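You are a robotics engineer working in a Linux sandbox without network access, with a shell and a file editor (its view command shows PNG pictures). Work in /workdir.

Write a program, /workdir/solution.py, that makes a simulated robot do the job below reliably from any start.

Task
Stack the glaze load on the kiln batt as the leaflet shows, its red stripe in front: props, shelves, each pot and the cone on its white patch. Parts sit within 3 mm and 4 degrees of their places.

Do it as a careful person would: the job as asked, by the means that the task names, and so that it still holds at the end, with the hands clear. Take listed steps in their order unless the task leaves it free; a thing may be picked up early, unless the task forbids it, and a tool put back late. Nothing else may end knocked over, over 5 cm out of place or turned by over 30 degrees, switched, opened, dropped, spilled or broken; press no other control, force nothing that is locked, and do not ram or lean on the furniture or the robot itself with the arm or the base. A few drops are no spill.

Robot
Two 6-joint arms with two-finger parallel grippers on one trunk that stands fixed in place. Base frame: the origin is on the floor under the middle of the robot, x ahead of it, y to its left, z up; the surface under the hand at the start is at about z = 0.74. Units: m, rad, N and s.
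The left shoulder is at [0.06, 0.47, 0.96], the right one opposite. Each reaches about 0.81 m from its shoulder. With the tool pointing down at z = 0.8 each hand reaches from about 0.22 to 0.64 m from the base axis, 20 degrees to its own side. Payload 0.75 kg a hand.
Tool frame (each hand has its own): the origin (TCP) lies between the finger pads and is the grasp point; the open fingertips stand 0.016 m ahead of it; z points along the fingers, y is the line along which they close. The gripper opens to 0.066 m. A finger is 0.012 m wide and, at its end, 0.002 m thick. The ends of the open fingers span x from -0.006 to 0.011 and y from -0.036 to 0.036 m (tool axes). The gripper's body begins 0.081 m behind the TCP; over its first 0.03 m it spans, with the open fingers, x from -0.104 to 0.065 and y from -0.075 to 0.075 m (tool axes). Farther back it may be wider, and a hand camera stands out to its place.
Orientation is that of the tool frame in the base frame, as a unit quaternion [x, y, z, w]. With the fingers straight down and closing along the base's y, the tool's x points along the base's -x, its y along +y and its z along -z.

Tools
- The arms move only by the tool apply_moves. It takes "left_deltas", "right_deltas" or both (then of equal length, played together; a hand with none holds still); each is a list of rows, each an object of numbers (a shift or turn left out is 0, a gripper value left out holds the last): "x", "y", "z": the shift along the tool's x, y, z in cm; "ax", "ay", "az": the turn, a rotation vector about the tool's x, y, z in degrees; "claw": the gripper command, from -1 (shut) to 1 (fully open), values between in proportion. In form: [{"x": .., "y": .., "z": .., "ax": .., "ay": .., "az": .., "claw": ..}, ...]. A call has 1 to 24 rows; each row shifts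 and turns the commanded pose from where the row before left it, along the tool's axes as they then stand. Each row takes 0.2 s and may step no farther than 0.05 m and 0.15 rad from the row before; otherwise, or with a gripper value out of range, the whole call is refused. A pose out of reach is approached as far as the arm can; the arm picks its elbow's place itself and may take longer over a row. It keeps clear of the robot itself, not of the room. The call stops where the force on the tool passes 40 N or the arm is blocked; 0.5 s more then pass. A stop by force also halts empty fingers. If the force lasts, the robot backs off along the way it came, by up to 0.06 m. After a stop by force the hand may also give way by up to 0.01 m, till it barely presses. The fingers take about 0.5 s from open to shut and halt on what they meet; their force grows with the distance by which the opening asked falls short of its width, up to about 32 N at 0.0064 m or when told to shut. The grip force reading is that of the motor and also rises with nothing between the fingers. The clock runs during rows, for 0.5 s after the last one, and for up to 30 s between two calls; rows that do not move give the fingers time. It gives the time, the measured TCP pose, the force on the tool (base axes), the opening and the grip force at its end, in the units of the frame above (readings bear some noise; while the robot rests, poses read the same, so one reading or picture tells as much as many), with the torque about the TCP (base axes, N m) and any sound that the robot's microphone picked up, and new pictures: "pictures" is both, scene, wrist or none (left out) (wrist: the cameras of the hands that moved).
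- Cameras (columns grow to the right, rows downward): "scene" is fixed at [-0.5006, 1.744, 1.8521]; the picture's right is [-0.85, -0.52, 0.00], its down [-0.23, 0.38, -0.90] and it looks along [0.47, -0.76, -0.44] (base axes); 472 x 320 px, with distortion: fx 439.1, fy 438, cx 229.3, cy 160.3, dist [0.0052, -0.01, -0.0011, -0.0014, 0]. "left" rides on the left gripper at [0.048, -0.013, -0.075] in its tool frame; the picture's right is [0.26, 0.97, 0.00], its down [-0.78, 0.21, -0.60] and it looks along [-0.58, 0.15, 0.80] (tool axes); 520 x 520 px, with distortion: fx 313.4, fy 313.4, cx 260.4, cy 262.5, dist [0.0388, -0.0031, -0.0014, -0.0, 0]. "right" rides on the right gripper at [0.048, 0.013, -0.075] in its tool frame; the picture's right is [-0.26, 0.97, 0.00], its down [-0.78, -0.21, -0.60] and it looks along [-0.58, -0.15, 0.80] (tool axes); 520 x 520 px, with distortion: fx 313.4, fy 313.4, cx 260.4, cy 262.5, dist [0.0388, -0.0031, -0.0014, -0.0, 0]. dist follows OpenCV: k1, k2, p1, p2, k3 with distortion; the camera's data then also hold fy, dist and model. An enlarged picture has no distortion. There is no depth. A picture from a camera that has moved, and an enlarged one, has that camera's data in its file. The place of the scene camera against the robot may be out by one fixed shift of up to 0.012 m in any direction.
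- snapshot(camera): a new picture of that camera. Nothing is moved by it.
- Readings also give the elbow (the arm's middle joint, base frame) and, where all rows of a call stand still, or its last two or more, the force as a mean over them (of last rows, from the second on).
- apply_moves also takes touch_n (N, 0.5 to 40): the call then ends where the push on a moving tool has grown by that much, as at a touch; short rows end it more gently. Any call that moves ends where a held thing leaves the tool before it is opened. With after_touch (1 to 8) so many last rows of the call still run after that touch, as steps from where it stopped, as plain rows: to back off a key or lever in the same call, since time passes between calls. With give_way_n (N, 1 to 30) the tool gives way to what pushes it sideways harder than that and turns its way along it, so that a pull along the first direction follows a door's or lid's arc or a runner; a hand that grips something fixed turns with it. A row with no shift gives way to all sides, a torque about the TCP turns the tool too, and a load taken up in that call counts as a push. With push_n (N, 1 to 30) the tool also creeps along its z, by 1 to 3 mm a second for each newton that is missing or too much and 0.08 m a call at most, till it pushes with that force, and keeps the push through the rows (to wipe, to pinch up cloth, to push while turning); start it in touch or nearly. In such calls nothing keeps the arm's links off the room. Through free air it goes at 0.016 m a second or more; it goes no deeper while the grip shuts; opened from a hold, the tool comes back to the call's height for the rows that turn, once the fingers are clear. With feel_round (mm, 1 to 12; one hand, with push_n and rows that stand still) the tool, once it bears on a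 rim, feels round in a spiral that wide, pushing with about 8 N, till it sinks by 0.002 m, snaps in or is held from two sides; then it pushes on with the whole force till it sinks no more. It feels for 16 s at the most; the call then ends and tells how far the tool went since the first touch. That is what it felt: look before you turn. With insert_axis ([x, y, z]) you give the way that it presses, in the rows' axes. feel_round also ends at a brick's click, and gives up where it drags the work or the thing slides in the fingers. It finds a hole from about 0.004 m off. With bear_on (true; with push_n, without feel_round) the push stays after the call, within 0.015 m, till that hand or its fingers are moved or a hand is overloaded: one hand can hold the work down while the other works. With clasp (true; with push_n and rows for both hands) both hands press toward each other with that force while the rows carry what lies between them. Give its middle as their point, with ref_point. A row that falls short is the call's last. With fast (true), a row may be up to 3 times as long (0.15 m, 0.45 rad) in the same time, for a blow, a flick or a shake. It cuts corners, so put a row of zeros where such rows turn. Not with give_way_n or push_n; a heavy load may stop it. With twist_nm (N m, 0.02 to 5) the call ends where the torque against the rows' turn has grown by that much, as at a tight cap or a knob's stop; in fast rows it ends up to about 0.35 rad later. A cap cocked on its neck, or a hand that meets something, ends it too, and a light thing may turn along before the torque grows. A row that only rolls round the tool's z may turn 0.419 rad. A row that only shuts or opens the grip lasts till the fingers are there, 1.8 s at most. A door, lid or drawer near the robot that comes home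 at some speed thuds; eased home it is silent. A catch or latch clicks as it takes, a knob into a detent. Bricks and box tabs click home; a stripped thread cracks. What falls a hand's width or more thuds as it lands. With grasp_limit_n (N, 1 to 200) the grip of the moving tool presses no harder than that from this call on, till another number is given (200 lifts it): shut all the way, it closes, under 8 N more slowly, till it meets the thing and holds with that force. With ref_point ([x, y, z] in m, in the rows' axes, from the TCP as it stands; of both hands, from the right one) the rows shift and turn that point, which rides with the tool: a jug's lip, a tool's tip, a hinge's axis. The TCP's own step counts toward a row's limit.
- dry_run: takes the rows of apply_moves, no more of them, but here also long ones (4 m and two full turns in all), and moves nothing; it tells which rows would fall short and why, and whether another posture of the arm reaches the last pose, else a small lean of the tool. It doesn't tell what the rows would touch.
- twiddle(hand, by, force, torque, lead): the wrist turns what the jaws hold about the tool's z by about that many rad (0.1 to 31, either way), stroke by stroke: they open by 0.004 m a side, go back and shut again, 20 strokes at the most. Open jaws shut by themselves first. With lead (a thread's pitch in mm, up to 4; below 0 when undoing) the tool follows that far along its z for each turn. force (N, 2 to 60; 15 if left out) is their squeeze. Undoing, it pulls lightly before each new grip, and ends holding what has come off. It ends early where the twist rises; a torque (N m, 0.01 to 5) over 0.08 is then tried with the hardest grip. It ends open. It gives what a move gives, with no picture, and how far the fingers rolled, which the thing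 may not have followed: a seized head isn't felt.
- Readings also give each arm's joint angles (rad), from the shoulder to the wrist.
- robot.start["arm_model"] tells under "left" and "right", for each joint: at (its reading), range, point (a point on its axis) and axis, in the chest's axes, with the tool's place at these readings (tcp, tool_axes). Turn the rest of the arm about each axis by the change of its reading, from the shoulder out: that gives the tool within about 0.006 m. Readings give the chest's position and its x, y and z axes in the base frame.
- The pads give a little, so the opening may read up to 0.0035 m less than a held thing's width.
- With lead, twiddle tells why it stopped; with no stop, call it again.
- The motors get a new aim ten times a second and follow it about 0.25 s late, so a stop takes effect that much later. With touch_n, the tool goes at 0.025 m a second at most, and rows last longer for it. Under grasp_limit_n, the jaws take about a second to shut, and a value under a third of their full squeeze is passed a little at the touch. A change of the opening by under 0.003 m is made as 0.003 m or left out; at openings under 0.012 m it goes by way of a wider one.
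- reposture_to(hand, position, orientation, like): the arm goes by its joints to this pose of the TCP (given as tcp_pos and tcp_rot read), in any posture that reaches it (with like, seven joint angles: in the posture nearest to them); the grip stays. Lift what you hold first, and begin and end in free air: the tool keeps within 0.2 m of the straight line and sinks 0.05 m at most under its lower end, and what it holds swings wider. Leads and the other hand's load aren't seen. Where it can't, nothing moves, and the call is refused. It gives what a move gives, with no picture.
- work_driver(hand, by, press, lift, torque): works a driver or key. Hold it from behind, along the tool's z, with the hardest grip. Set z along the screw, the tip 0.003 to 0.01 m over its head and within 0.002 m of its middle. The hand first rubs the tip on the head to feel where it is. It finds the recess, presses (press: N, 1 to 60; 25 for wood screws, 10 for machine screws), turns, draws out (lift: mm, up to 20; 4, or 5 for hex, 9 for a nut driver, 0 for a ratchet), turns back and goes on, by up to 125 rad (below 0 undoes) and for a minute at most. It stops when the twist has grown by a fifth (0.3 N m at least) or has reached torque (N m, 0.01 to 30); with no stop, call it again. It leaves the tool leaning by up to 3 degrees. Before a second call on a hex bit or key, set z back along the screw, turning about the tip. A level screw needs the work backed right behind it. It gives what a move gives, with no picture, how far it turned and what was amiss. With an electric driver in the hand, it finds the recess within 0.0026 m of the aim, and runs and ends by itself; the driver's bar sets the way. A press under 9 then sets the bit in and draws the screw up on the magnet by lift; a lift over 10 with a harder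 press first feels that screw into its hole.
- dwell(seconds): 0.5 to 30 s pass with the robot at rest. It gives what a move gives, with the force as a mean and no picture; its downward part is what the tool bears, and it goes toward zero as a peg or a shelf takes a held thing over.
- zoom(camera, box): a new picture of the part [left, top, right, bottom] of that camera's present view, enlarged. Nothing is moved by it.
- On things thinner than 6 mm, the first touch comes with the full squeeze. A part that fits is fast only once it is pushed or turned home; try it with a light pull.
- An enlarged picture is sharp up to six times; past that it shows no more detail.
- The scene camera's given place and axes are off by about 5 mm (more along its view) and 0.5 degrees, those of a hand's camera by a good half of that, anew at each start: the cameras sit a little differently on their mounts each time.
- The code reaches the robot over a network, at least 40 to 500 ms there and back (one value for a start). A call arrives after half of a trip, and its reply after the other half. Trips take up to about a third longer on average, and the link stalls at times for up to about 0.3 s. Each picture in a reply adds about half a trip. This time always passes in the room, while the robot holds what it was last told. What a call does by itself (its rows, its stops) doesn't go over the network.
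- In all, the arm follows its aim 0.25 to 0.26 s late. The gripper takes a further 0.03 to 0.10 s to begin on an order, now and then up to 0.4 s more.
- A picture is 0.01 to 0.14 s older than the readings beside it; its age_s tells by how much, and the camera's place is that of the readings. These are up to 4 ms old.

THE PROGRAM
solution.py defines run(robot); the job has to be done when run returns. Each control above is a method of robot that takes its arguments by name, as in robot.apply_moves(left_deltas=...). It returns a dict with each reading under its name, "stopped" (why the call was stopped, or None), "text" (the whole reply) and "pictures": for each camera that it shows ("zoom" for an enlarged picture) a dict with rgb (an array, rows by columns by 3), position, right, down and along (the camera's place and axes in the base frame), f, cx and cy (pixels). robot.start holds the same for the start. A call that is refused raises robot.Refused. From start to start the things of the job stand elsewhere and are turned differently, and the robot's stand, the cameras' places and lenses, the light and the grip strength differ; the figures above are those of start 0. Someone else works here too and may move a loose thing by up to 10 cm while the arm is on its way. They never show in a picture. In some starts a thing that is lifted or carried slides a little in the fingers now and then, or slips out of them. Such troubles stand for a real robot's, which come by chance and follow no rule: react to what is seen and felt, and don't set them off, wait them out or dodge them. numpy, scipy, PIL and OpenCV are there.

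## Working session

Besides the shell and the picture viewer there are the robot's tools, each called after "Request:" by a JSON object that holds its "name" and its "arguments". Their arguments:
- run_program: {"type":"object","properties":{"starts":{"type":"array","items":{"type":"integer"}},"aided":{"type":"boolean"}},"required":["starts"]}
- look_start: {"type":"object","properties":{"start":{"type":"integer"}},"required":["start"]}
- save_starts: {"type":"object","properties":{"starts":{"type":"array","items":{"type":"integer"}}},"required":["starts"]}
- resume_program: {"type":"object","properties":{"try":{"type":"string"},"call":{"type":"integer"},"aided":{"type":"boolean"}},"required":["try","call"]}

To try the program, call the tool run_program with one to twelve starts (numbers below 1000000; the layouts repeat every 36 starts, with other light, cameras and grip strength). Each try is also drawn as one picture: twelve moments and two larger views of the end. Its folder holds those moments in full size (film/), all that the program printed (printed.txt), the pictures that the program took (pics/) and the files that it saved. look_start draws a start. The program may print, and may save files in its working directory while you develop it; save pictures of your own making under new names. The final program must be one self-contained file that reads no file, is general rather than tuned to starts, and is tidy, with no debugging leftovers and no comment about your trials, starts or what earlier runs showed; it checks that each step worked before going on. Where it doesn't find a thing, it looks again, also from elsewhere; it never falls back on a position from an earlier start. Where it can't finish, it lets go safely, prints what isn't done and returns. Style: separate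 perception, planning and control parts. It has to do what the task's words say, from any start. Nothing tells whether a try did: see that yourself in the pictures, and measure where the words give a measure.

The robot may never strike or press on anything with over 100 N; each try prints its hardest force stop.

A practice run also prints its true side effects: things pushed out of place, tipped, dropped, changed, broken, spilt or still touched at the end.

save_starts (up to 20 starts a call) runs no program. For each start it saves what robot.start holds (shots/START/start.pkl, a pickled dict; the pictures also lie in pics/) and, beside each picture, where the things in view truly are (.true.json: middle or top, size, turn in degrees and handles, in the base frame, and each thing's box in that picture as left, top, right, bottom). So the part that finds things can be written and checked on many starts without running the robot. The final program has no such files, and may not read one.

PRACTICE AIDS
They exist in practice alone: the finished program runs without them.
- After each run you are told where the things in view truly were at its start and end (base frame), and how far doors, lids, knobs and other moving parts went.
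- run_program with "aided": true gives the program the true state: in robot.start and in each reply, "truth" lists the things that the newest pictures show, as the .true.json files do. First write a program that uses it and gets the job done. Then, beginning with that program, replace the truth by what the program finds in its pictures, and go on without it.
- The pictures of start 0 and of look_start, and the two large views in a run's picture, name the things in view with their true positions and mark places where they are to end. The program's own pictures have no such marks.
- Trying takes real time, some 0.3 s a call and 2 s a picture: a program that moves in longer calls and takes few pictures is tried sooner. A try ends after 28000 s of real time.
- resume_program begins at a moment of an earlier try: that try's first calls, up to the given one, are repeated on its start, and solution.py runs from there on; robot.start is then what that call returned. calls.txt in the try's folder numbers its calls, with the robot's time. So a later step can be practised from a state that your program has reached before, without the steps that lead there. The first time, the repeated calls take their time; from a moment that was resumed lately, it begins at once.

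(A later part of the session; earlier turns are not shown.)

```bash
cd /workdir; cat src/00_head.py src/10_shapes.py src/11_dims.py
```

```text
"""Stack the glaze load on the kiln batt as its leaflet shows.

The file has five parts: geometry, the things of the job, perception, planning and control.
Lengths are in metres, angles in radians, and poses are 4 x 4 matrices.
"""
import itertools
from dataclasses import dataclass, field
from functools import cached_property, lru_cache

import cv2
import numpy as np
from scipy import ndimage
from scipy.spatial import ConvexHull, cKDTree
from scipy.spatial.transform import Rotation

MM = 0.001
DEG = np.pi / 180
UP = np.array([0.0, 0.0, 1.0])
HANDS = ("left", "right")


# ======================================================================================
# Geometry
# ======================================================================================

def pose(position=(0, 0, 0), rotation=None):
    matrix = np.eye(4)
    matrix[:3, 3] = position
    if rotation is not None:
        matrix[:3, :3] = rotation
    return matrix


def turn(axis, angle):
    """Rotation about the axis "x", "y" or "z"."""
    c, s = np.cos(angle), np.sin(angle)
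    rows = {"x": [[1, 0, 0], [0, c, -s], [0, s, c]],
            "y": [[c, 0, s], [0, 1, 0], [-s, 0, c]],
            "z": [[c, -s, 0], [s, c, 0], [0, 0, 1]]}
    return np.array(rows[axis], float)


def flat_pose(x, y, z, yaw=0.0):
    return pose((x, y, z), turn("z", yaw))


def inverse(matrix):
    rotation = matrix[:3, :3].T
    return pose(-rotation @ matrix[:3, 3], rotation)


def carry(matrix, points):
    return np.asarray(points) @ matrix[:3, :3].T + matrix[:3, 3]


def shifted(matrix, shift):
    return pose(matrix[:3, 3] + shift, matrix[:3, :3])


def from_twist(twist):
    """Pose from a shift and a rotation vector."""
    return pose(twist[:3], cv2.Rodrigues(np.array(twist[3:], float))[0])


def to_twist(matrix):
    return np.r_[matrix[:3, 3], Rotation.from_matrix(matrix[:3, :3]).as_rotvec()]


def adjoint(matrix):
    """Takes a small twist from the pose's own frame to its parent's frame."""
    rotation, out = matrix[:3, :3], np.zeros((6, 6))
    out[:3, :3] = out[3:, 3:] = rotation
    out[:3, 3:] = np.cross(matrix[:3, 3], rotation.T).T
    return out


def blend(first, second, share):
    return first @ from_twist(share * to_twist(inverse(first) @ second))


def dot(first, second):
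    return np.einsum("...i,...i->...", first, second)


def unit(vectors):
    return vectors / np.sqrt(dot(vectors, vectors) + 1e-24)[..., None]


def wrap(angle, period=2 * np.pi):
    return (angle + period / 2) % period - period / 2


def yaw_of(matrix):
    return np.arctan2(matrix[1, 0], matrix[0, 0])


def tilt_of(matrix):
    return np.arccos(np.clip(matrix[2, 2], -1, 1))


def tool_rotation(heading, lean=0.0):
    """Fingers down, then leant so that they point toward the heading; they close level."""
    return turn("z", heading) @ turn("y", np.pi - lean)


class Kinematics:
    """One arm: a base turn, a shoulder, an elbow and a spherical wrist."""

    LOW = np.array([-1.3, -1.2, 0.36, -1.9, 0.22, -2.85])
    HIGH = np.array([1.3, 1.20, 2.70, 1.9, 2.12, 2.85])

    def __init__(self, model, chest):
        joints = [0, 1, 3, 4, 5, 6]
        points, axes = np.array(model["point"])[joints], np.array(model["axis"])[joints]
        mirror = np.sign(axes[0, 2])
        self.signs = np.array([mirror, 1, 1, mirror, 1, mirror])
        self.joints = joints
        self.shoulder = points[1] + chest
        upper = points[2] - points[1]
        self.upper = np.linalg.norm(upper)
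        self.crank = np.arccos(upper[2] / self.upper) - model["at"][1]
        self.fore = np.linalg.norm(points[4] - points[2])
        self.hand = np.linalg.norm(np.array(model["tcp"]) - points[4])

    def frames(self, angles):
        """The tool's pose, with a point on each joint's axis and the axes themselves."""
        base = turn("z", angles[0])
        elbow = self.shoulder + base @ turn("y", angles[1] + self.crank)[:, 2] * self.upper
        fore = base @ turn("y", angles[1] + angles[2])
        wrist = elbow + fore[:, 2] * self.fore
        rolled = fore @ turn("z", angles[3])
        tool = rolled @ turn("y", angles[4]) @ turn("z", angles[5])
        points = np.array([self.shoulder, self.shoulder, elbow, wrist, wrist, wrist])
        axes = np.array([UP, base[:, 1], base[:, 1], fore[:, 2], rolled[:, 1], tool[:, 2]])
        return pose(wrist + tool[:, 2] * self.hand, tool), points, axes

    def forward(self, angles):
        return self.frames(angles)[0]

    def jacobian(self, angles, point=None):
        """Shift of a point on the tool and turn of the tool (base axes) for each joint."""
        tool, points, axes = self.frames(angles)
        point = tool[:3, 3] if point is None else point
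        return np.vstack([np.cross(axes, point - points).T, axes.T])

    def solve(self, tool):
        """Joint angles with the elbow up, or None where the wrist can't get there."""
        wrist = tool[:3, 3] - tool[:3, 2] * self.hand - self.shoulder
        span = np.linalg.norm(wrist)
        cosine = (span ** 2 - self.upper ** 2 - self.fore ** 2) / (2 * self.upper * self.fore)
        if abs(cosine) > 1:
            return None
        bend = np.arccos(cosine)
        rise = np.arctan2(self.fore * np.sin(bend), self.upper + self.fore * cosine)
        base = np.arctan2(wrist[1], wrist[0])
        shoulder = np.arccos(wrist[2] / span) - rise - self.crank
        elbow = bend + self.crank
        rest = (turn("z", base) @ turn("y", shoulder + elbow)).T @ tool[:3, :3]
        return np.array([base, shoulder, elbow, np.arctan2(rest[1, 2], rest[0, 2]),
                         np.arccos(np.clip(rest[2, 2], -1, 1)),
                         np.arctan2(rest[2, 1], -rest[2, 0])])

    def margin(self, angles):
        """How far the joints stay from their limits; below zero the posture is no good."""
        return -1.0 if angles is None else min((angles - self.LOW).min(), (self.HIGH - angles).min())

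    def read(self, reply, hand):
        """Motor angles from a reply, sharpened by the finer reading of the tool's place."""
        angles = np.array(reply[f"{hand}_joint angles"])[self.joints] * self.signs
        jacobian = self.jacobian(angles)[:3] / (0.1 * MM)
        miss = (reply[f"{hand}_tcp_pos"] - self.forward(angles)[:3, 3]) / (0.1 * MM)
        return angles + np.linalg.solve(jacobian.T @ jacobian + np.eye(6) / 0.0006 ** 2,
                                        jacobian.T @ miss)


# ======================================================================================
# The things of the job
# ======================================================================================

# How an edge shows in a picture.
UNSEEN, FAINT, INNER, PLAIN, WHITE, RED, DARK, GLAZE = range(8)
EDGE_STEP = 1 * MM


def ridge(points, tangents, outward, faces, outline, crease):
    """Table of edge points. An edge is an outline where just one of its faces is turned to the eye."""
    columns = [points, tangents, outward, faces[0], faces[1]]
    table = np.hstack([np.broadcast_to(column, points.shape) for column in columns])
    return np.column_stack([table, np.tile([outline, crease], (len(points), 1))])


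def along_line(start, end):
    count = max(1, round(np.linalg.norm(end - start) / EDGE_STEP))
    return start + np.outer((np.arange(count) + 0.5) / count, end - start), unit(end - start)


def spokes(count, phase=0.0):
    angles = (np.arange(count) + phase) * 2 * np.pi / count
    return np.column_stack([np.cos(angles), np.sin(angles), np.zeros(count)])


def drawn_ring(centre, radius, kind):
    """A circle on a level face; sizes in mm."""
    outward = spokes(round(2 * np.pi * radius * MM / EDGE_STEP))
    return ridge((centre + radius * outward) * MM, np.cross(UP, outward), outward, (UP, UP), UNSEEN, kind)


def drawn_polygon(corners, face, kind):
    """A polygon on a flat face; sizes in mm."""
    corners = np.array(corners) * MM
    tables = []
    for start, end in zip(corners, np.roll(corners, -1, axis=0)):
        points, tangent = along_line(start, end)
        tables.append(ridge(points, tangent, unit(points.mean(0) - corners.mean(0)), (face, face), UNSEEN, kind))
    return np.vstack(tables)


def box_corners(xs, ys, zs):
    return list(itertools.product(xs, ys, zs))


class Convex:
    """The convex hull of some corners, given in mm."""

    def __init__(self, corners, outline=UNSEEN, crease=UNSEEN):
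        self.corners = np.array(corners, float) * MM
        planes = ConvexHull(self.corners).equations
        self.planes = planes[np.unique(planes.round(6), axis=0, return_index=True)[1]]
        self.kinds = outline, crease

    @cached_property
    def ridges(self):
        touches = np.abs(self.heights(self.corners)) < 1e-7
        tables = []
        for first, second in itertools.combinations(range(len(self.corners)), 2):
            faces = self.planes[touches[first] & touches[second], :3]
            if len(faces) == 2:
                points, tangent = along_line(self.corners[first], self.corners[second])
                rests = points[:, 2].max() == 0 and self.kinds[0] == PLAIN
                kinds = (FAINT, UNSEEN) if rests else self.kinds
                tables.append(ridge(points, tangent, unit(faces.sum(0)), faces, *kinds))
        return np.vstack(tables)

    def heights(self, points):
        return points @ self.planes[:, :3].T + self.planes[:, 3]

    def distance(self, points):
        """Signed distance from the surface; near corners it errs on the short side."""
        return self.heights(points).max(-1)

    def chord(self, eye, points, margin):
        """Where each line from a point (0) to the eye (1) enters and leaves the hull."""
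        rates = (eye - points) @ self.planes[:, :3].T
        rates[rates == 0] = 1e-12
        crossings = (margin - self.heights(points)) / rates
        return (np.where(rates < 0, crossings, 0).max(1, initial=0),
                np.where(rates > 0, crossings, 1).min(1, initial=1))

    def hides(self, eye, points, margin):
        enter, leave = self.chord(eye, points, margin)
        return enter < leave


class Lathe:
    """A solid turned about an upright axis.

    The profile lists (radius, height, crease) in mm from foot to top. Below the height `bare`
    the solid is unglazed.
    """

    FACETS = 48
    CELL = 0.2 * MM
    RIM = 20 * MM

    def __init__(self, profile, outline, at=(0, 0, 0), bare=0.0):
        profile = np.array(profile, float)
        self.profile = np.vstack([[0, profile[0, 1]], profile[:, :2], [0, profile[-1, 1]]]) * MM
        self.creases, self.outline, self.bare = profile[:, 2], outline, bare * MM
        self.at = np.array(at, float) * MM
        radius, low, high = profile[:, 0].max(), profile[0, 1], profile[-1, 1]
        self.bounds = Convex(np.array(box_corners((-radius, radius), (-radius, radius), (low, high))) + at)

    @cached_property
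    def ridges(self):
        steps = np.diff(self.profile, axis=0)
        normals = unit(np.column_stack([steps[:, 1], -steps[:, 0]]))

        def spun(vector, outward):
            return vector[0] * outward + vector[1] * UP

        tables = []
        for index, corner in enumerate(self.profile[1:-1]):
            below, above = normals[index], normals[index + 1]
            convex = below[0] * above[1] > below[1] * above[0]
            outline = UNSEEN if not convex else self.outline if corner[1] >= self.bare else FAINT
            outward = spokes(max(8, round(2 * np.pi * corner[0] / EDGE_STEP)))
            facing = -UP if self.creases[index] == GLAZE else 0 * UP
            tables.append(ridge(self.at + spun(corner, outward), np.cross(UP, outward),
                                unit(spun(below + above, outward) + 3 * facing),
                                (spun(below, outward), spun(above, outward)), outline, self.creases[index]))
        meridians = zip(spokes(self.FACETS), spokes(self.FACETS, -0.5), spokes(self.FACETS, 0.5))
        for outward, before, after in meridians:
            for start, end, normal in zip(self.profile[1:-2], self.profile[2:-1], normals[1:-1]):
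                points, tangent = along_line(spun(start, outward), spun(end, outward))
                outline = self.outline if start[1] >= self.bare else FAINT
                tables.append(ridge(self.at + points, tangent, spun(normal, outward),
                                    (spun(normal, before), spun(normal, after)), outline, UNSEEN))
        return np.vstack(tables)

    @cached_property
    def table(self):
        """Signed distances over a grid of radii and heights."""
        radii = np.arange(0, self.profile[:, 0].max() + self.RIM, self.CELL)
        heights = np.arange(-self.RIM, self.profile[:, 1].max() + self.RIM, self.CELL)
        rising = self.profile[:, 1] + 1e-9 * np.arange(len(self.profile))
        inside = radii[:, None] < np.interp(heights, rising, self.profile[:, 0])
        return (ndimage.distance_transform_edt(~inside) - ndimage.distance_transform_edt(inside)) * self.CELL

    def distance(self, points):
        local = points - self.at
        cells = np.array([np.hypot(local[..., 0], local[..., 1]), local[..., 2] + self.RIM]) / self.CELL + 0.5
        return self.table[tuple(np.clip(cell.astype(int), 0, size - 1)
                                for cell, size in zip(cells, self.table.shape))]

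    def hides(self, eye, points, margin):
        enter, leave = self.bounds.chord(eye, points, margin)
        hidden = enter < leave
        if not hidden.any():
            return hidden
        shares = np.linspace(enter[hidden], leave[hidden], 24)[..., None]
        hidden[hidden] = self.distance(points[hidden] + shares * (eye - points[hidden])).min(0) < margin
        return hidden


class Shape:
    """Solid parts with what is drawn on them. The origin is the middle of the foot, z is up."""

    def __init__(self, parts, drawings=()):
        self.parts = parts
        self.drawings = list(drawings)

    @cached_property
    def ridges(self):
        return np.vstack([part.ridges for part in self.parts] + self.drawings)

    @cached_property
    def skin(self):
        """Points on the surface, about 4 mm apart."""
        points = [part.ridges[:, :3] for part in self.parts]
        for part in self.parts:
            if isinstance(part, Convex):
                spans = zip(part.corners.min(0), part.corners.max(0))
                grid = np.array(box_corners(*[np.linspace(a, b, int((b - a) / 0.008) + 2) for a, b in spans]))
                points.append(grid[np.abs(part.distance(grid)) < 1e-6])
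        points = np.vstack(points)
        return points[np.unique((points / (4 * MM)).round(), axis=0, return_index=True)[1]]

    @cached_property
    def corners(self):
        """Corners of the parts, or of the boxes round them."""
        return np.vstack([(part if isinstance(part, Convex) else part.bounds).corners for part in self.parts])

    @cached_property
    def bounds(self):
        return self.corners.min(0), self.corners.max(0)

    @cached_property
    def height(self):
        return self.ridges[:, 2].max()

    @cached_property
    def radius(self):
        return np.hypot(*self.ridges[:, :2].T).max()

    @property
    def middle(self):
        return UP * self.height / 2

    def distance(self, points):
        return np.min([part.distance(points) for part in self.parts], axis=0)

    def hides(self, eye, points, margin):
        return np.any([part.hides(eye, points, margin) for part in self.parts], axis=0)

    def edges(self, eye, count):
        """Up to `count` edge points that show from the eye, as rows of the ridge table, and their kinds."""
        table = self.ridges
        toward = eye - table[:, :3]
        first, second = dot(toward, table[:, 9:12]) > 0, dot(toward, table[:, 12:15]) > 0
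        kinds = np.where(first != second, table[:, 15], np.where(first, table[:, 16], UNSEEN)).astype(int)
        rows = np.flatnonzero(kinds)
        rows = rows[np.linspace(0, len(rows) - 1, min(count, len(rows))).astype(int)]
        rows = rows[~self.hides(eye, table[rows, :3], -0.4 * MM)]
        outlines = rows[(first != second)[rows] & (kinds[rows] == GLAZE)]
        if len(outlines):
            aside = unit(np.cross(table[outlines, 3:6], toward[outlines]))
            aside *= np.sign((aside * table[outlines, 6:9]).sum(1, keepdims=True))
            behind = table[outlines, :3] + 2 * MM * aside - toward[outlines]
            kinds[outlines[self.hides(eye, behind, 0)]] = INNER
        return table[rows], kinds[rows]


TABLE_Z = 0.74
STAND_FRONT, STAND_TOP = 0.195, 0.835
# Leaflets lean away from the work area, so far behind and to the left of the ware board's middle.
FENCE, FENCE_SLOPE, FENCE_HEIGHT = np.array([0.175, 0.625]), 3.0, 0.28
BATT_TOP, SHELF_TOP, PROP_TOP, PEG_HEIGHT, LID_SEAT = 14.0, 10.0, 56.0, 7.5, 28.0
ROW, PEG_SIDE, PATCH_SIDE, PATCH_RADIUS = 34.0, 74.0, 31.0, 21.0
PEG = [(6, 0, UNSEEN), (6, 5.2, UNSEEN), (4.5, PEG_HEIGHT, PLAIN)]
PEG_SPOTS = list(itertools.product((ROW, -ROW), (PEG_SIDE, -PEG_SIDE)))

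BOARD = Shape([Convex(box_corners((-155, 155), (-380, 380), (0, 12)), PLAIN, PLAIN)])
BATT = Shape([Convex(box_corners((-67.5, 67.5), (-92.5, 92.5), (0, BATT_TOP)), FAINT, FAINT)]
             + [Lathe(PEG, PLAIN, (x, y, BATT_TOP)) for x, y in PEG_SPOTS],
             [drawn_ring((x, 0, BATT_TOP), PATCH_RADIUS, WHITE) for x in (ROW, -ROW)]
             + [drawn_polygon([(-66, -45, BATT_TOP), (-66, 45, BATT_TOP),
                               (-60, 45, BATT_TOP), (-60, -45, BATT_TOP)], UP, RED)])
SHELF = Shape([Convex(box_corners((-28, 28), (-93, 93), (0, SHELF_TOP)), PLAIN, PLAIN)],
              [drawn_ring((0, y, SHELF_TOP), PATCH_RADIUS, WHITE) for y in (PATCH_SIDE, -PATCH_SIDE)]
              + [drawn_ring((0, y, SHELF_TOP), 6.7, DARK) for y in (PEG_SIDE, -PEG_SIDE)])
PROP = Shape([Lathe([(14, 0, UNSEEN), (14, 6, UNSEEN), (11.5, 11, UNSEEN), (11.5, 45, UNSEEN),
                     (14, 50, UNSEEN), (14, PROP_TOP, PLAIN)], PLAIN),
              Lathe(PEG, PLAIN, (0, 0, PROP_TOP))])
CUP = Shape([Lathe([(18.4, 0, UNSEEN), (21.4, 5.5, GLAZE), (24.9, 12.5, UNSEEN), (26, 43.5, UNSEEN),
                    (24.5, 44, UNSEEN)], GLAZE, bare=5.4)], [drawn_ring((0, 0, 43.7), 22.9, DARK)])
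VASE = Shape([Lathe([(15.5, 0, UNSEEN), (18, 5, GLAZE), (21.3, 12, UNSEEN), (21.4, 33.6, UNSEEN),
                     (10.9, 53, UNSEEN), (9.6, 62, UNSEEN), (12.1, 68.4, UNSEEN), (10.5, 70, UNSEEN)],
                    GLAZE, bare=4.9)])
INK_POT = Shape([Lathe([(20.2, 0, UNSEEN), (23, 5.2, GLAZE), (22.8, 26, UNSEEN), (19.8, 34, UNSEEN)],
                       GLAZE, bare=5.1)], [drawn_ring((0, 0, 34), 17, DARK)])
LID = Shape([Lathe([(14, 0, UNSEEN), (16, 3, UNSEEN), (16, 6.3, UNSEEN), (21.5, 6.3, UNSEEN), (21.5, 9.5, PLAIN),
                    (7, 12.4, UNSEEN), (6.9, 20.2, UNSEEN), (8, 21.5, UNSEEN), (6, 25.5, UNSEEN)],
                   GLAZE, bare=6.2)])
CONE = Shape([Lathe([(14, 0, UNSEEN), (14, 8.3, UNSEEN)], GLAZE),
              Convex([radius * turn("z", -np.pi / 2) @ spoke + (0, -lean, z) for spoke in spokes(3)
                      for radius, lean, z in ((9.7, 0, 8.3), (2, 5.3, 58))], GLAZE, PLAIN)])


FLATS = {BOARD: 12 * MM, BATT: BATT_TOP * MM, SHELF: SHELF_TOP * MM}
# The tilts, other than upright, in which a loose thing comes to rest.
RESTING_TILTS = {PROP: (90,), CUP: (88, 180), VASE: (90,), INK_POT: (90, 180), LID: (135,), CONE: (99,)}


def blade(side, opening, back):
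    """One finger in the tool frame, from its tip to `back` mm behind the TCP."""
    corners = []
    for z in (16, -back):
        run = (16 - z) / 38
        inner, outer = opening / 2 + 3.4 * run, opening / 2 + 1.7 + 15.1 * run
        corners += box_corners((-1.5 - 13 * run, 8.4 + 8.1 * run), (side * inner, side * outer), (z,))
    return Convex(corners, DARK)


@lru_cache(maxsize=None)
def fingers(opening):
    """Both fingers with their brackets, for an opening in mm."""
    brackets = [Convex(box_corners((-28, 30), (side * opening / 2, side * (opening / 2 + 38)), (-81, -49)))
                for side in (1, -1)]
    return Shape([blade(1, opening, 60), blade(-1, opening, 60)] + brackets)


FINGERTIPS = Shape([blade(1, 66, 22), blade(-1, 66, 22)])
HAND_BODY = Shape([Convex(box_corners((-106, 67), (-76, 76), (-150, -81))),
                   Convex(box_corners((-45, 45), (-45, 45), (-245, -150))),
                   Convex(box_corners((35, 72), (-38, 38), (-100, -66)))])


@dataclass(eq=False)
class Thing:
    """One part of the load.

    Its pose is in the base frame, or in the tool frame while a hand holds it. Its mishaps are the tool
    poses from which taking it has failed, and `unseen` counts the last views that should have shown it.
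    """
    name: str
    shape: Shape
    glaze: str = None
    pose: np.ndarray = None
    holder: str = None
    mishaps: list = field(default_factory=list)
    unseen: int = 0
```

```bash
cd /workdir; cat src/20_view.py src/30_belief.py
```

```text
# ======================================================================================
# Perception
# ======================================================================================

class View:
    """A picture of a hand's camera, with the readings that go with it."""

    def __init__(self, picture, hand, angles, opening):
        self.hand, self.angles, self.opening = hand, angles, opening
        self.rgb = picture["rgb"]
        self.focal = np.array([picture["f"], picture.get("fy", picture["f"])])
        self.centre = np.array([picture["cx"], picture["cy"]])
        self.bend = np.array(picture.get("dist", np.zeros(5)), float)
        self.size = np.array(self.rgb.shape[1::-1])
        self.wood = None
        self.likenesses = {}

    @cached_property
    def smooth(self):
        return cv2.GaussianBlur(self.rgb.astype(np.float32), (0, 0), 0.8)

    @cached_property
    def grain(self):
        """The colour step between near pixels that noise and texture alone bring about."""
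        return float(np.median(np.linalg.norm(self.smooth[2::4, ::4] - self.smooth[:-2:4, ::4], axis=2)))

    @cached_property
    def lit(self):
        """False on and beside the black fingers."""
        return cv2.dilate(cv2.inRange(self.smooth, (0, 0, 0), (52, 52, 52)), np.ones((5, 5))) == 0

    @cached_property
    def tint(self):
        return tints(cv2.blur(self.smooth, (3, 3))) - self.wood

    def likeness(self, colour):
        """How much each pixel looks like a glaze, a white patch or, for None, bare clay; about 0 to 1."""
        if colour not in self.likenesses:
            if colour is None:
                clay = self.tint @ np.float32(CLAY_TINT) / 0.045
                image = clay.clip(-0.6, 1.5) * (np.abs(clay) < 2.2)
            elif colour == "white":
                image = (self.tint @ np.float32(unit(np.array(TINTS["white"]))) / 0.15).clip(-1, 1.5)
            else:
                cells = (self.tint * 50 + 50.5).clip(0, 100).astype(int)
                image = NEAREST_TINT[cells[..., 0], cells[..., 1]] == list(TINTS).index(colour)
            self.likenesses[colour] = (image * self.lit).astype(np.float32)
        return self.likenesses[colour]

    @cached_property
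    def grooves(self):
        """For each pixel the direction of its edge, as a doubled angle; longer where it is clearer."""
        gx, gy = (cv2.Sobel(self.smooth, -1, dx, 1 - dx) / 4 for dx in (1, 0))
        xx, yy, xy = dot(gx, gx), dot(gy, gy), dot(gx, gy)
        doubled = np.dstack([xx - yy, 2 * xy]) * (self.lit / (xx + yy + (8 + 2 * self.grain) ** 2))[..., None]
        return cv2.GaussianBlur(doubled.astype(np.float32), (0, 0), 1.0)

    def project(self, points):
        """Pixels of points in the camera's frame."""
        depth = np.maximum(points[..., 2], 1e-3)
        x, y = (points[..., 0] / depth).clip(-2, 2), (points[..., 1] / depth).clip(-2, 2)
        square = x * x + y * y
        k1, k2, p1, p2, k3 = self.bend
        scale = 1 + square * (k1 + square * (k2 + square * k3)) + 2 * (p2 * x + p1 * y)
        return np.stack([(x * scale + p2 * square) * self.focal[0] + self.centre[0],
                         (y * scale + p1 * square) * self.focal[1] + self.centre[1]], axis=-1)

    def rays(self, pixels):
        """Directions of pixels in the camera's frame."""
        flat = ((np.asarray(pixels, float) - self.centre) / self.focal).reshape(-1, 1, 2)
        flat = cv2.undistortPoints(flat, np.eye(3), self.bend)[:, 0]
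        return unit(np.column_stack([flat, np.ones(len(flat))]))

    def within(self, pixels, border=3):
        return ((pixels > border) & (pixels < self.size - 1 - border)).all(-1)

    def colours(self, pixels):
        return cv2.remap(self.smooth, pixels.astype(np.float32), None, cv2.INTER_LINEAR,
                         borderMode=cv2.BORDER_REPLICATE)


# Tints as they differ from the table's wood.
TINTS = {"green": (-0.27, -0.09), "yellow": (0.02, -0.32), "orange": (0.37, -0.18), "red": (0.42, 0.0),
         "pink": (0.19, 0.17), "purple": (0.10, 0.42), "blue": (-0.23, 0.37), "white": (-0.12, 0.17),
         "wood": (0.0, 0.0), "pale wood": (-0.06, 0.07), "dark wood": (0.10, -0.12)}
CLAY_TINT = (-0.83, -0.56)
NEAREST_TINT = np.argmin([np.hypot(*(np.mgrid[-50:51, -50:51] / 50 - np.reshape(centre, (2, 1, 1))))
                          for centre in TINTS.values()], axis=0)


def tints(colours):
    """Colours without their brightness: red and blue against green, as logarithms."""
    logs = np.log(colours + 12)
    return np.stack([logs[..., 0] - logs[..., 1], logs[..., 2] - logs[..., 1]], axis=-1)


@dataclass
class Fit:
    """A shape laid over the edges of a picture."""
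    pose: np.ndarray
    information: np.ndarray = field(default_factory=lambda: np.zeros((6, 6)))
    matched: float = 0.0
    expected: float = 0.0

    @property
    def share(self):
        return self.matched / max(self.expected, 1e-9)


class EdgeFitter:
    """Finds the pose of a shape in a view from the edges near where it is expected."""

    WEIGHTS = np.array([0, 0.15, 0.5, 0.6, 1, 1, 0.6, 1])
    STEPS = np.array([1, 6, 8, 10, 10, 16, 16, 12])
    POINTS = 260

    def __init__(self, view, shape, glaze, blockers):
        self.view, self.shape, self.glaze, self.blockers = view, shape, glaze, blockers
        self.toward = np.zeros((len(self.WEIGHTS), 2))
        self.toward[[WHITE, RED, GLAZE]] = unit(np.array([TINTS["white"], TINTS["red"], TINTS.get(glaze, (0, 0))]))

    def expected_edges(self, placed):
        """Edge points in the shape's frame, their kinds, and their pixels and outward normals."""
        table, kinds = self.shape.edges(inverse(placed)[:3, 3], self.POINTS)
        points = carry(placed, table[:, :3])
        pixels = self.view.project(points)
        sides = np.cross(table[:, 3:6] @ placed[:3, :3].T, unit(points))
        keep = self.view.within(pixels) & (np.linalg.norm(sides, axis=1) > 0.2)
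        for shape, into, margin in self.blockers:
            keep[keep] = ~shape.hides(into[:3, 3], carry(into, points[keep]), margin)
        outward = np.sign((sides * (table[:, 6:9] @ placed[:3, :3].T)).sum(1, keepdims=True))
        return table[keep, :3], kinds[keep], pixels[keep], unit(sides[:, :2] * outward)[keep]

    def search(self, pixels, normals, kinds, reach):
        """The best edge within reach along each normal: its offset and how clear it is, 0 to 1."""
        offsets = np.arange(-reach - 2, reach + 3.0)
        lines = pixels[:, None] + offsets[:, None] * normals[:, None]
        aside = 1.5 * normals[:, None, ::-1] * (1, -1)
        before, middle, after = (self.view.colours(lines + side * aside) for side in (-1, 0, 1))
        colours = (before + middle + after) / 3
        inner, outer = colours[:, :-2], colours[:, 2:]
        strength = np.linalg.norm(inner - outer, axis=2)
        shades = (tints(colours) - self.view.wood) @ self.toward.T
        shades = shades[np.arange(len(kinds)), :, kinds]
        fitting = (shades[:, :-2] - shades[:, 2:]) / 0.03
        fitting[kinds == GLAZE] = np.minimum(fitting, shades[:, :-2] / 0.05 - 0.5)[kinds == GLAZE]
        fitting[kinds == DARK] = (outer - inner)[kinds == DARK].sum(2) > 0
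        fitting[kinds <= PLAIN] = np.minimum(inner.max(2), outer.max(2))[kinds <= PLAIN] > 45
        slant = np.linalg.norm(before - after, axis=2)[:, 1:-1] - 1.5 * self.view.grain
        fitting = fitting.clip(0, 1) * (1.5 - 2 * slant / (strength + 1)).clip(0, 1)
        peak = (strength[:, 1:-1] >= strength[:, :-2]) & (strength[:, 1:-1] > strength[:, 2:])
        clear = (strength - 1.5 * self.view.grain).clip(0) / self.STEPS[kinds, None] * fitting
        clear = clear[:, 1:-1] * peak
        best = (np.tanh(clear / 3) * np.exp(-(offsets[2:-2] / reach) ** 2)).argmax(1)
        rows = np.arange(len(best))
        before, top, after = (strength[rows, best + shift] for shift in range(3))
        fine = (0.5 * (before - after) / np.minimum(before - 2 * top + after, -1e-6)).clip(-0.5, 0.5)
        return offsets[best + 2] + fine, clear[rows, best].clip(0, 1)

    def scan(self, placed, shifts, coloured=True):
        """How well the picture's edges and colours agree with the shape for each of many shifts."""
        points, kinds, _, normals = (column[::4] for column in self.expected_edges(placed))
        if len(points) < 6:
            return np.zeros(len(shifts))
        pixels = self.view.project(carry(placed, points) + shifts[:, None])

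        def sampled(image, offset=0.0):
            spots = (pixels + offset * normals).astype(np.float32)
            return cv2.remap(image, spots, None, cv2.INTER_LINEAR).reshape(len(shifts), -1)

        weights = self.WEIGHTS[kinds] / (self.WEIGHTS[kinds].sum() + 6)
        across, down = normals.T
        doubled = np.column_stack([across ** 2 - down ** 2, 2 * across * down]) * weights[:, None]
        agreement = sampled(self.view.grooves) @ doubled.ravel()
        if coloured:
            colour = self.view.likeness(self.glaze)
            agreement += 0.6 * (sampled(colour, -3) - sampled(colour, 3)) @ (weights * (kinds != INNER))
        return agreement

    def slopes(self, placed, points, normals):
        """How each edge point moves along its normal with a twist of the shape."""
        seen = carry(placed, points)
        plane = np.column_stack([normals, -(normals * seen[:, :2]).sum(1) / seen[:, 2]])
        plane = (plane * self.view.focal[0] / seen[:, 2:]) @ placed[:3, :3]
        return np.hstack([plane, np.cross(points, plane)])

    def fit(self, expected, spread, guess=None, reaches=(8, 5, 3, 2, 2)):
        """The best pose, given the expected one in the camera's frame and its covariance."""
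        placed, firmness = expected if guess is None else guess, np.linalg.inv(spread)
        for reach in reaches:
            points, kinds, pixels, normals = self.expected_edges(placed)
            if len(points) < 12:
                return Fit(placed)
            offsets, clear = self.search(pixels, normals, kinds, reach)
            slopes = self.slopes(placed, points, normals)
            span = np.sqrt(np.linalg.det(np.cov(pixels.T)) + 1) ** 0.5
            trust = self.WEIGHTS[kinds] * min(1.0, span / 40, 120 / len(points)) * 3 / reach ** 0.5
            away, step = to_twist(inverse(expected) @ placed), np.zeros(6)
            for tolerance in (0.7, 0.4, 0.25):
                misses = offsets - slopes @ step
                weights = trust * clear / (1 + (misses / (tolerance * reach)) ** 2) ** 1.5
                information = slopes.T @ (slopes * weights[:, None])
                step = np.linalg.solve(information + firmness, slopes.T @ (weights * offsets) - firmness @ away)
            placed = placed @ from_twist(step)
        matched = self.WEIGHTS[kinds] * clear * np.exp(-((offsets - slopes @ step) / 1.2) ** 2)
        return Fit(placed, information, matched.sum(), self.WEIGHTS[kinds].sum())


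class ArmModel:
    """Turns motor angles into the true poses of a tool and its camera.

    The errors are: an offset for each joint, the sag of three joints under the arm's weight, the
    load on the tool, a shift of the whole arm, the camera's mount, and a small rest that changes
    from posture to posture.
    """

    BENDS, LOAD, SHIFT, MOUNT, REST = slice(0, 10), 9, slice(10, 13), slice(13, 19), slice(19, 25)
    SPREAD = np.r_[np.array([0.9, 0.45, 0.55, 2.7, 2.0, 2.7, 0.35, 0.4, 0.35]) * DEG, 1e-3, [1.0 * MM] * 3,
                   [2.5 * MM] * 3, [0.35 * DEG] * 3, [0.3 * MM] * 3, [0.08 * DEG] * 3]

    def __init__(self, start, hand):
        self.kinematics = Kinematics(start["arm_model"][hand], np.array(start["chest position"]))
        picture = start["pictures"][hand]
        axes = Rotation.from_matrix(np.array([picture[key] for key in ("right", "down", "along")]).T)
        tool = self.kinematics.forward(self.kinematics.read(start, hand))
        self.given_mount = inverse(tool) @ pose(picture["position"], axes.as_matrix())
        self.errors = np.zeros(len(self.SPREAD))

    def bend_slopes(self, angles):
        """How each joint's true angle depends on the first group of errors."""
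        tool, points, axes = self.kinematics.frames(angles)
        masses = np.array([(points[1] + points[2]) / 2, (points[2] + points[3]) / 2,
                           carry(tool, (-0.01, 0, -0.11)), tool[:3, 3]])
        levers = np.cross(masses[:, None] - points, -UP)
        levers = (levers * axes).sum(2)
        slopes = np.eye(6, 10)
        slopes[1, 6] = levers[:3, 1] @ (0.8, 0.75, 1) / 0.7
        slopes[2, 7] = levers[1:3, 2] @ (0.75, 1) / 0.4
        slopes[[3, 4], 8] = levers[2, [3, 4]] / 0.09
        slopes[:, self.LOAD] = levers[3] * (0, 0.1, 0.1, 0.3, 0.3, 0) * DEG
        return slopes

    def true_angles(self, angles):
        return angles + self.bend_slopes(angles) @ self.errors[self.BENDS]

    def tool(self, angles):
        tool = self.kinematics.forward(self.true_angles(angles))
        return shifted(tool, self.errors[self.SHIFT]) @ from_twist(self.errors[self.REST])

    @property
    def mount(self):
        return self.given_mount @ from_twist(self.errors[self.MOUNT])

    def camera(self, angles):
        return self.tool(angles) @ self.mount

    def motor_angles(self, tool):
        """The motor angles that bring the tool to a pose, or None."""
        bare = shifted(tool @ inverse(from_twist(self.errors[self.REST])), -self.errors[self.SHIFT])
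        wanted = angles = self.kinematics.solve(bare)
        if wanted is not None:
            for _ in range(2):
                angles = wanted - self.bend_slopes(angles) @ self.errors[self.BENDS]
        return angles

    def camera_slopes(self, angles):
        """How the camera's pose, as a twist in its own frame, depends on all errors."""
        back = self.tool(angles)[:3, :3].T
        joints = self.kinematics.jacobian(self.true_angles(angles)) @ self.bend_slopes(angles)
        slopes = np.zeros((6, len(self.errors)))
        slopes[:, self.BENDS] = np.vstack([back @ joints[:3], back @ joints[3:]])
        slopes[:3, self.SHIFT] = back
        slopes[:, self.REST] = np.eye(6)
        slopes = adjoint(inverse(self.mount)) @ slopes
        slopes[:, self.MOUNT] = np.eye(6)
        return slopes


def spread_of(placed, shift, tilt, spin, pivot=(0, 0, 0)):
    """Covariance of a pose's own twist, from spreads along its parent's axes about a point of its own."""
    into = adjoint(pose(pivot, placed[:3, :3].T))
    return into @ np.diag(np.r_[np.broadcast_to(shift, 3), tilt, tilt, spin] ** 2) @ into.T


class Belief:
    """An extended Kalman filter over the errors of both arms and the poses of all things."""

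    def __init__(self, start, things):
        self.things = things
        self.arms = {hand: ArmModel(start, hand) for hand in HANDS}
        self.tips = {hand: Thing("fingertips", FINGERTIPS, holder=hand) for hand in HANDS}
        owners = [*HANDS, *self.tips.values(), *things]
        ends = np.cumsum([len(ArmModel.SPREAD)] * 2 + [6] * (len(owners) - 2))
        self.slots = {owner: np.arange(begin, end) for owner, begin, end in zip(owners, [0, *ends], ends)}
        self.covariance = np.eye(ends[-1])
        self.last_view = dict.fromkeys(HANDS)
        for hand in HANDS:
            self.unlink(self.slots[hand], np.diag(ArmModel.SPREAD ** 2))
            self.put(self.tips[hand], pose(), np.diag([0.2 * MM] * 3 + [0.3 * DEG] * 3) ** 2, hand)

    def unlink(self, slots, spread):
        self.covariance[slots] = self.covariance[:, slots] = 0
        self.covariance[np.ix_(slots, slots)] = spread

    def put(self, thing, placed, spread, holder=None):
        """Start afresh with a thing's pose."""
        thing.pose, thing.holder, thing.unseen = placed, holder, 0
        self.unlink(self.slots[thing], spread)

    def loosen(self, thing, spread):
        self.covariance[np.ix_(self.slots[thing], self.slots[thing])] += spread

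    def jostle(self, thing, shift):
        """Allow for a thing having been pushed about so far over what it stands on."""
        self.loosen(thing, spread_of(thing.pose, (shift, shift, 0), 0, shift / 0.1))

    def change_load(self, hand, spread):
        self.arms[hand].errors[ArmModel.LOAD] = 0
        self.unlink(self.slots[hand][[ArmModel.LOAD]], spread ** 2)

    def camera(self, view):
        return self.arms[view.hand].camera(view.angles)

    def turn_to(self, view):
        """The posture's own small error carries over to the next view only if that is near."""
        last = self.last_view[view.hand]
        if last is not view and last is not None:
            kept = 0.9 * np.exp(-np.abs(view.angles - last.angles).max() / 0.2)
            slots = self.slots[view.hand][ArmModel.REST]
            self.arms[view.hand].errors[ArmModel.REST] *= kept
            self.covariance[slots] *= kept
            self.covariance[:, slots] *= kept
            self.covariance[slots, slots] += (1 - kept ** 2) * ArmModel.SPREAD[ArmModel.REST] ** 2
        self.last_view[view.hand] = view

    def seen_from(self, view, thing):
        """The thing's expected pose in the camera's frame."""
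        return inverse(self.arms[view.hand].mount if thing.holder else self.camera(view)) @ thing.pose

    def slopes(self, view, thing):
        """How that pose depends on the filter's state."""
        camera = self.arms[view.hand].camera_slopes(view.angles)
        if thing.holder:
            camera[:, :ArmModel.MOUNT.start] = camera[:, ArmModel.REST] = 0
        slopes = np.zeros((6, len(self.covariance)))
        slopes[:, self.slots[view.hand]] = -adjoint(inverse(self.seen_from(view, thing))) @ camera
        slopes[:, self.slots[thing]] = np.eye(6)
        return slopes

    def spread_in(self, view, thing):
        slopes = self.slopes(view, thing)
        return slopes @ self.covariance @ slopes.T

    def accept(self, view, thing, fit):
        """Take a fit into the filter."""
        slopes = self.slopes(view, thing)
        link = self.covariance @ slopes.T
        spread = slopes @ link
        change = link @ np.linalg.solve(spread, to_twist(inverse(self.seen_from(view, thing)) @ fit.pose))
        self.covariance -= link @ np.linalg.solve(np.eye(6) + fit.information @ spread, fit.information) @ link.T
        self.covariance = (self.covariance + self.covariance.T) / 2
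        for owner, slots in self.slots.items():
            if owner in HANDS:
                self.arms[owner].errors += change[slots]
            elif owner.pose is not None:
                owner.pose = owner.pose @ from_twist(change[slots])

    def fitter(self, view, thing, placed):
        """An edge fitter for a thing at about this pose in the camera's frame; it knows what is in the way."""
        blockers = [] if thing.shape is FINGERTIPS else [
            (fingers(round(view.opening / MM)), self.arms[view.hand].mount, 0.8 * MM)]
        ray = unit(carry(placed, thing.shape.middle))
        into_camera = {None: inverse(self.camera(view)), view.hand: inverse(self.arms[view.hand].mount)}
        for other in self.things:
            if other is thing or other.pose is None or other.holder not in into_camera:
                continue
            seen = into_camera[other.holder] @ other.pose
            aside = np.linalg.norm(np.cross(carry(seen, other.shape.middle), ray))
            if aside < thing.shape.radius + other.shape.radius + 0.05 and other.shape is not BOARD:
                blockers.append((other.shape, inverse(seen), -1.0 * MM if other.shape in FLATS else 1.0 * MM))
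        return EdgeFitter(view, thing.shape, thing.glaze, blockers)

    def camera_spread(self, view, placed):
        """Covariance that the camera's own uncertainty gives a pose seen by it."""
        slots = self.slots[view.hand]
        slopes = adjoint(inverse(placed)) @ self.arms[view.hand].camera_slopes(view.angles)
        return slopes @ self.covariance[np.ix_(slots, slots)] @ slopes.T

    def standing(self):
        return [thing for thing in self.things if thing.pose is not None and not thing.holder]

    def floor(self, points, ceiling=np.inf, without=None):
        """Height of the top flat surface at each point, of those that are under the ceiling."""
        heights = np.full(len(points), TABLE_Z)
        for flat in self.standing():
            if flat.shape in FLATS and flat is not without:
                top = flat.pose[2, 3] + FLATS[flat.shape]
                local = carry(inverse(flat.pose), np.column_stack([points[:, :2], np.full(len(points), top)]))
                over = (np.abs(local[:, :2]) < flat.shape.parts[0].corners.max(0)[:2]).all(1)
                heights[over & (heights < top) & (top < ceiling)] = top
        return heights

    def beyond_fence(self, points):
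        """How far points lie outside the work area; it is known once the ware board is found."""
        boards = [thing.pose[:2, 3] for thing in self.standing() if thing.shape is BOARD]
        return (points[..., :2] - (boards[0] if boards else 1.0) - FENCE).max(-1)

    def surroundings(self, points):
        """Height up to which the robot's stand and the room round the work area count as taken."""
        fence = TABLE_Z + np.minimum(FENCE_SLOPE * self.beyond_fence(points), FENCE_HEIGHT)
        return np.where(points[:, 0] < STAND_FRONT, STAND_TOP, fence)

    def rested(self, thing, placed, ceiling=np.inf):
        """The pose raised or lowered till the thing touches what is under it."""
        skin = carry(placed, thing.shape.skin)
        return shifted(placed, UP * (self.floor(skin, ceiling, thing) - skin[:, 2]).max())
```

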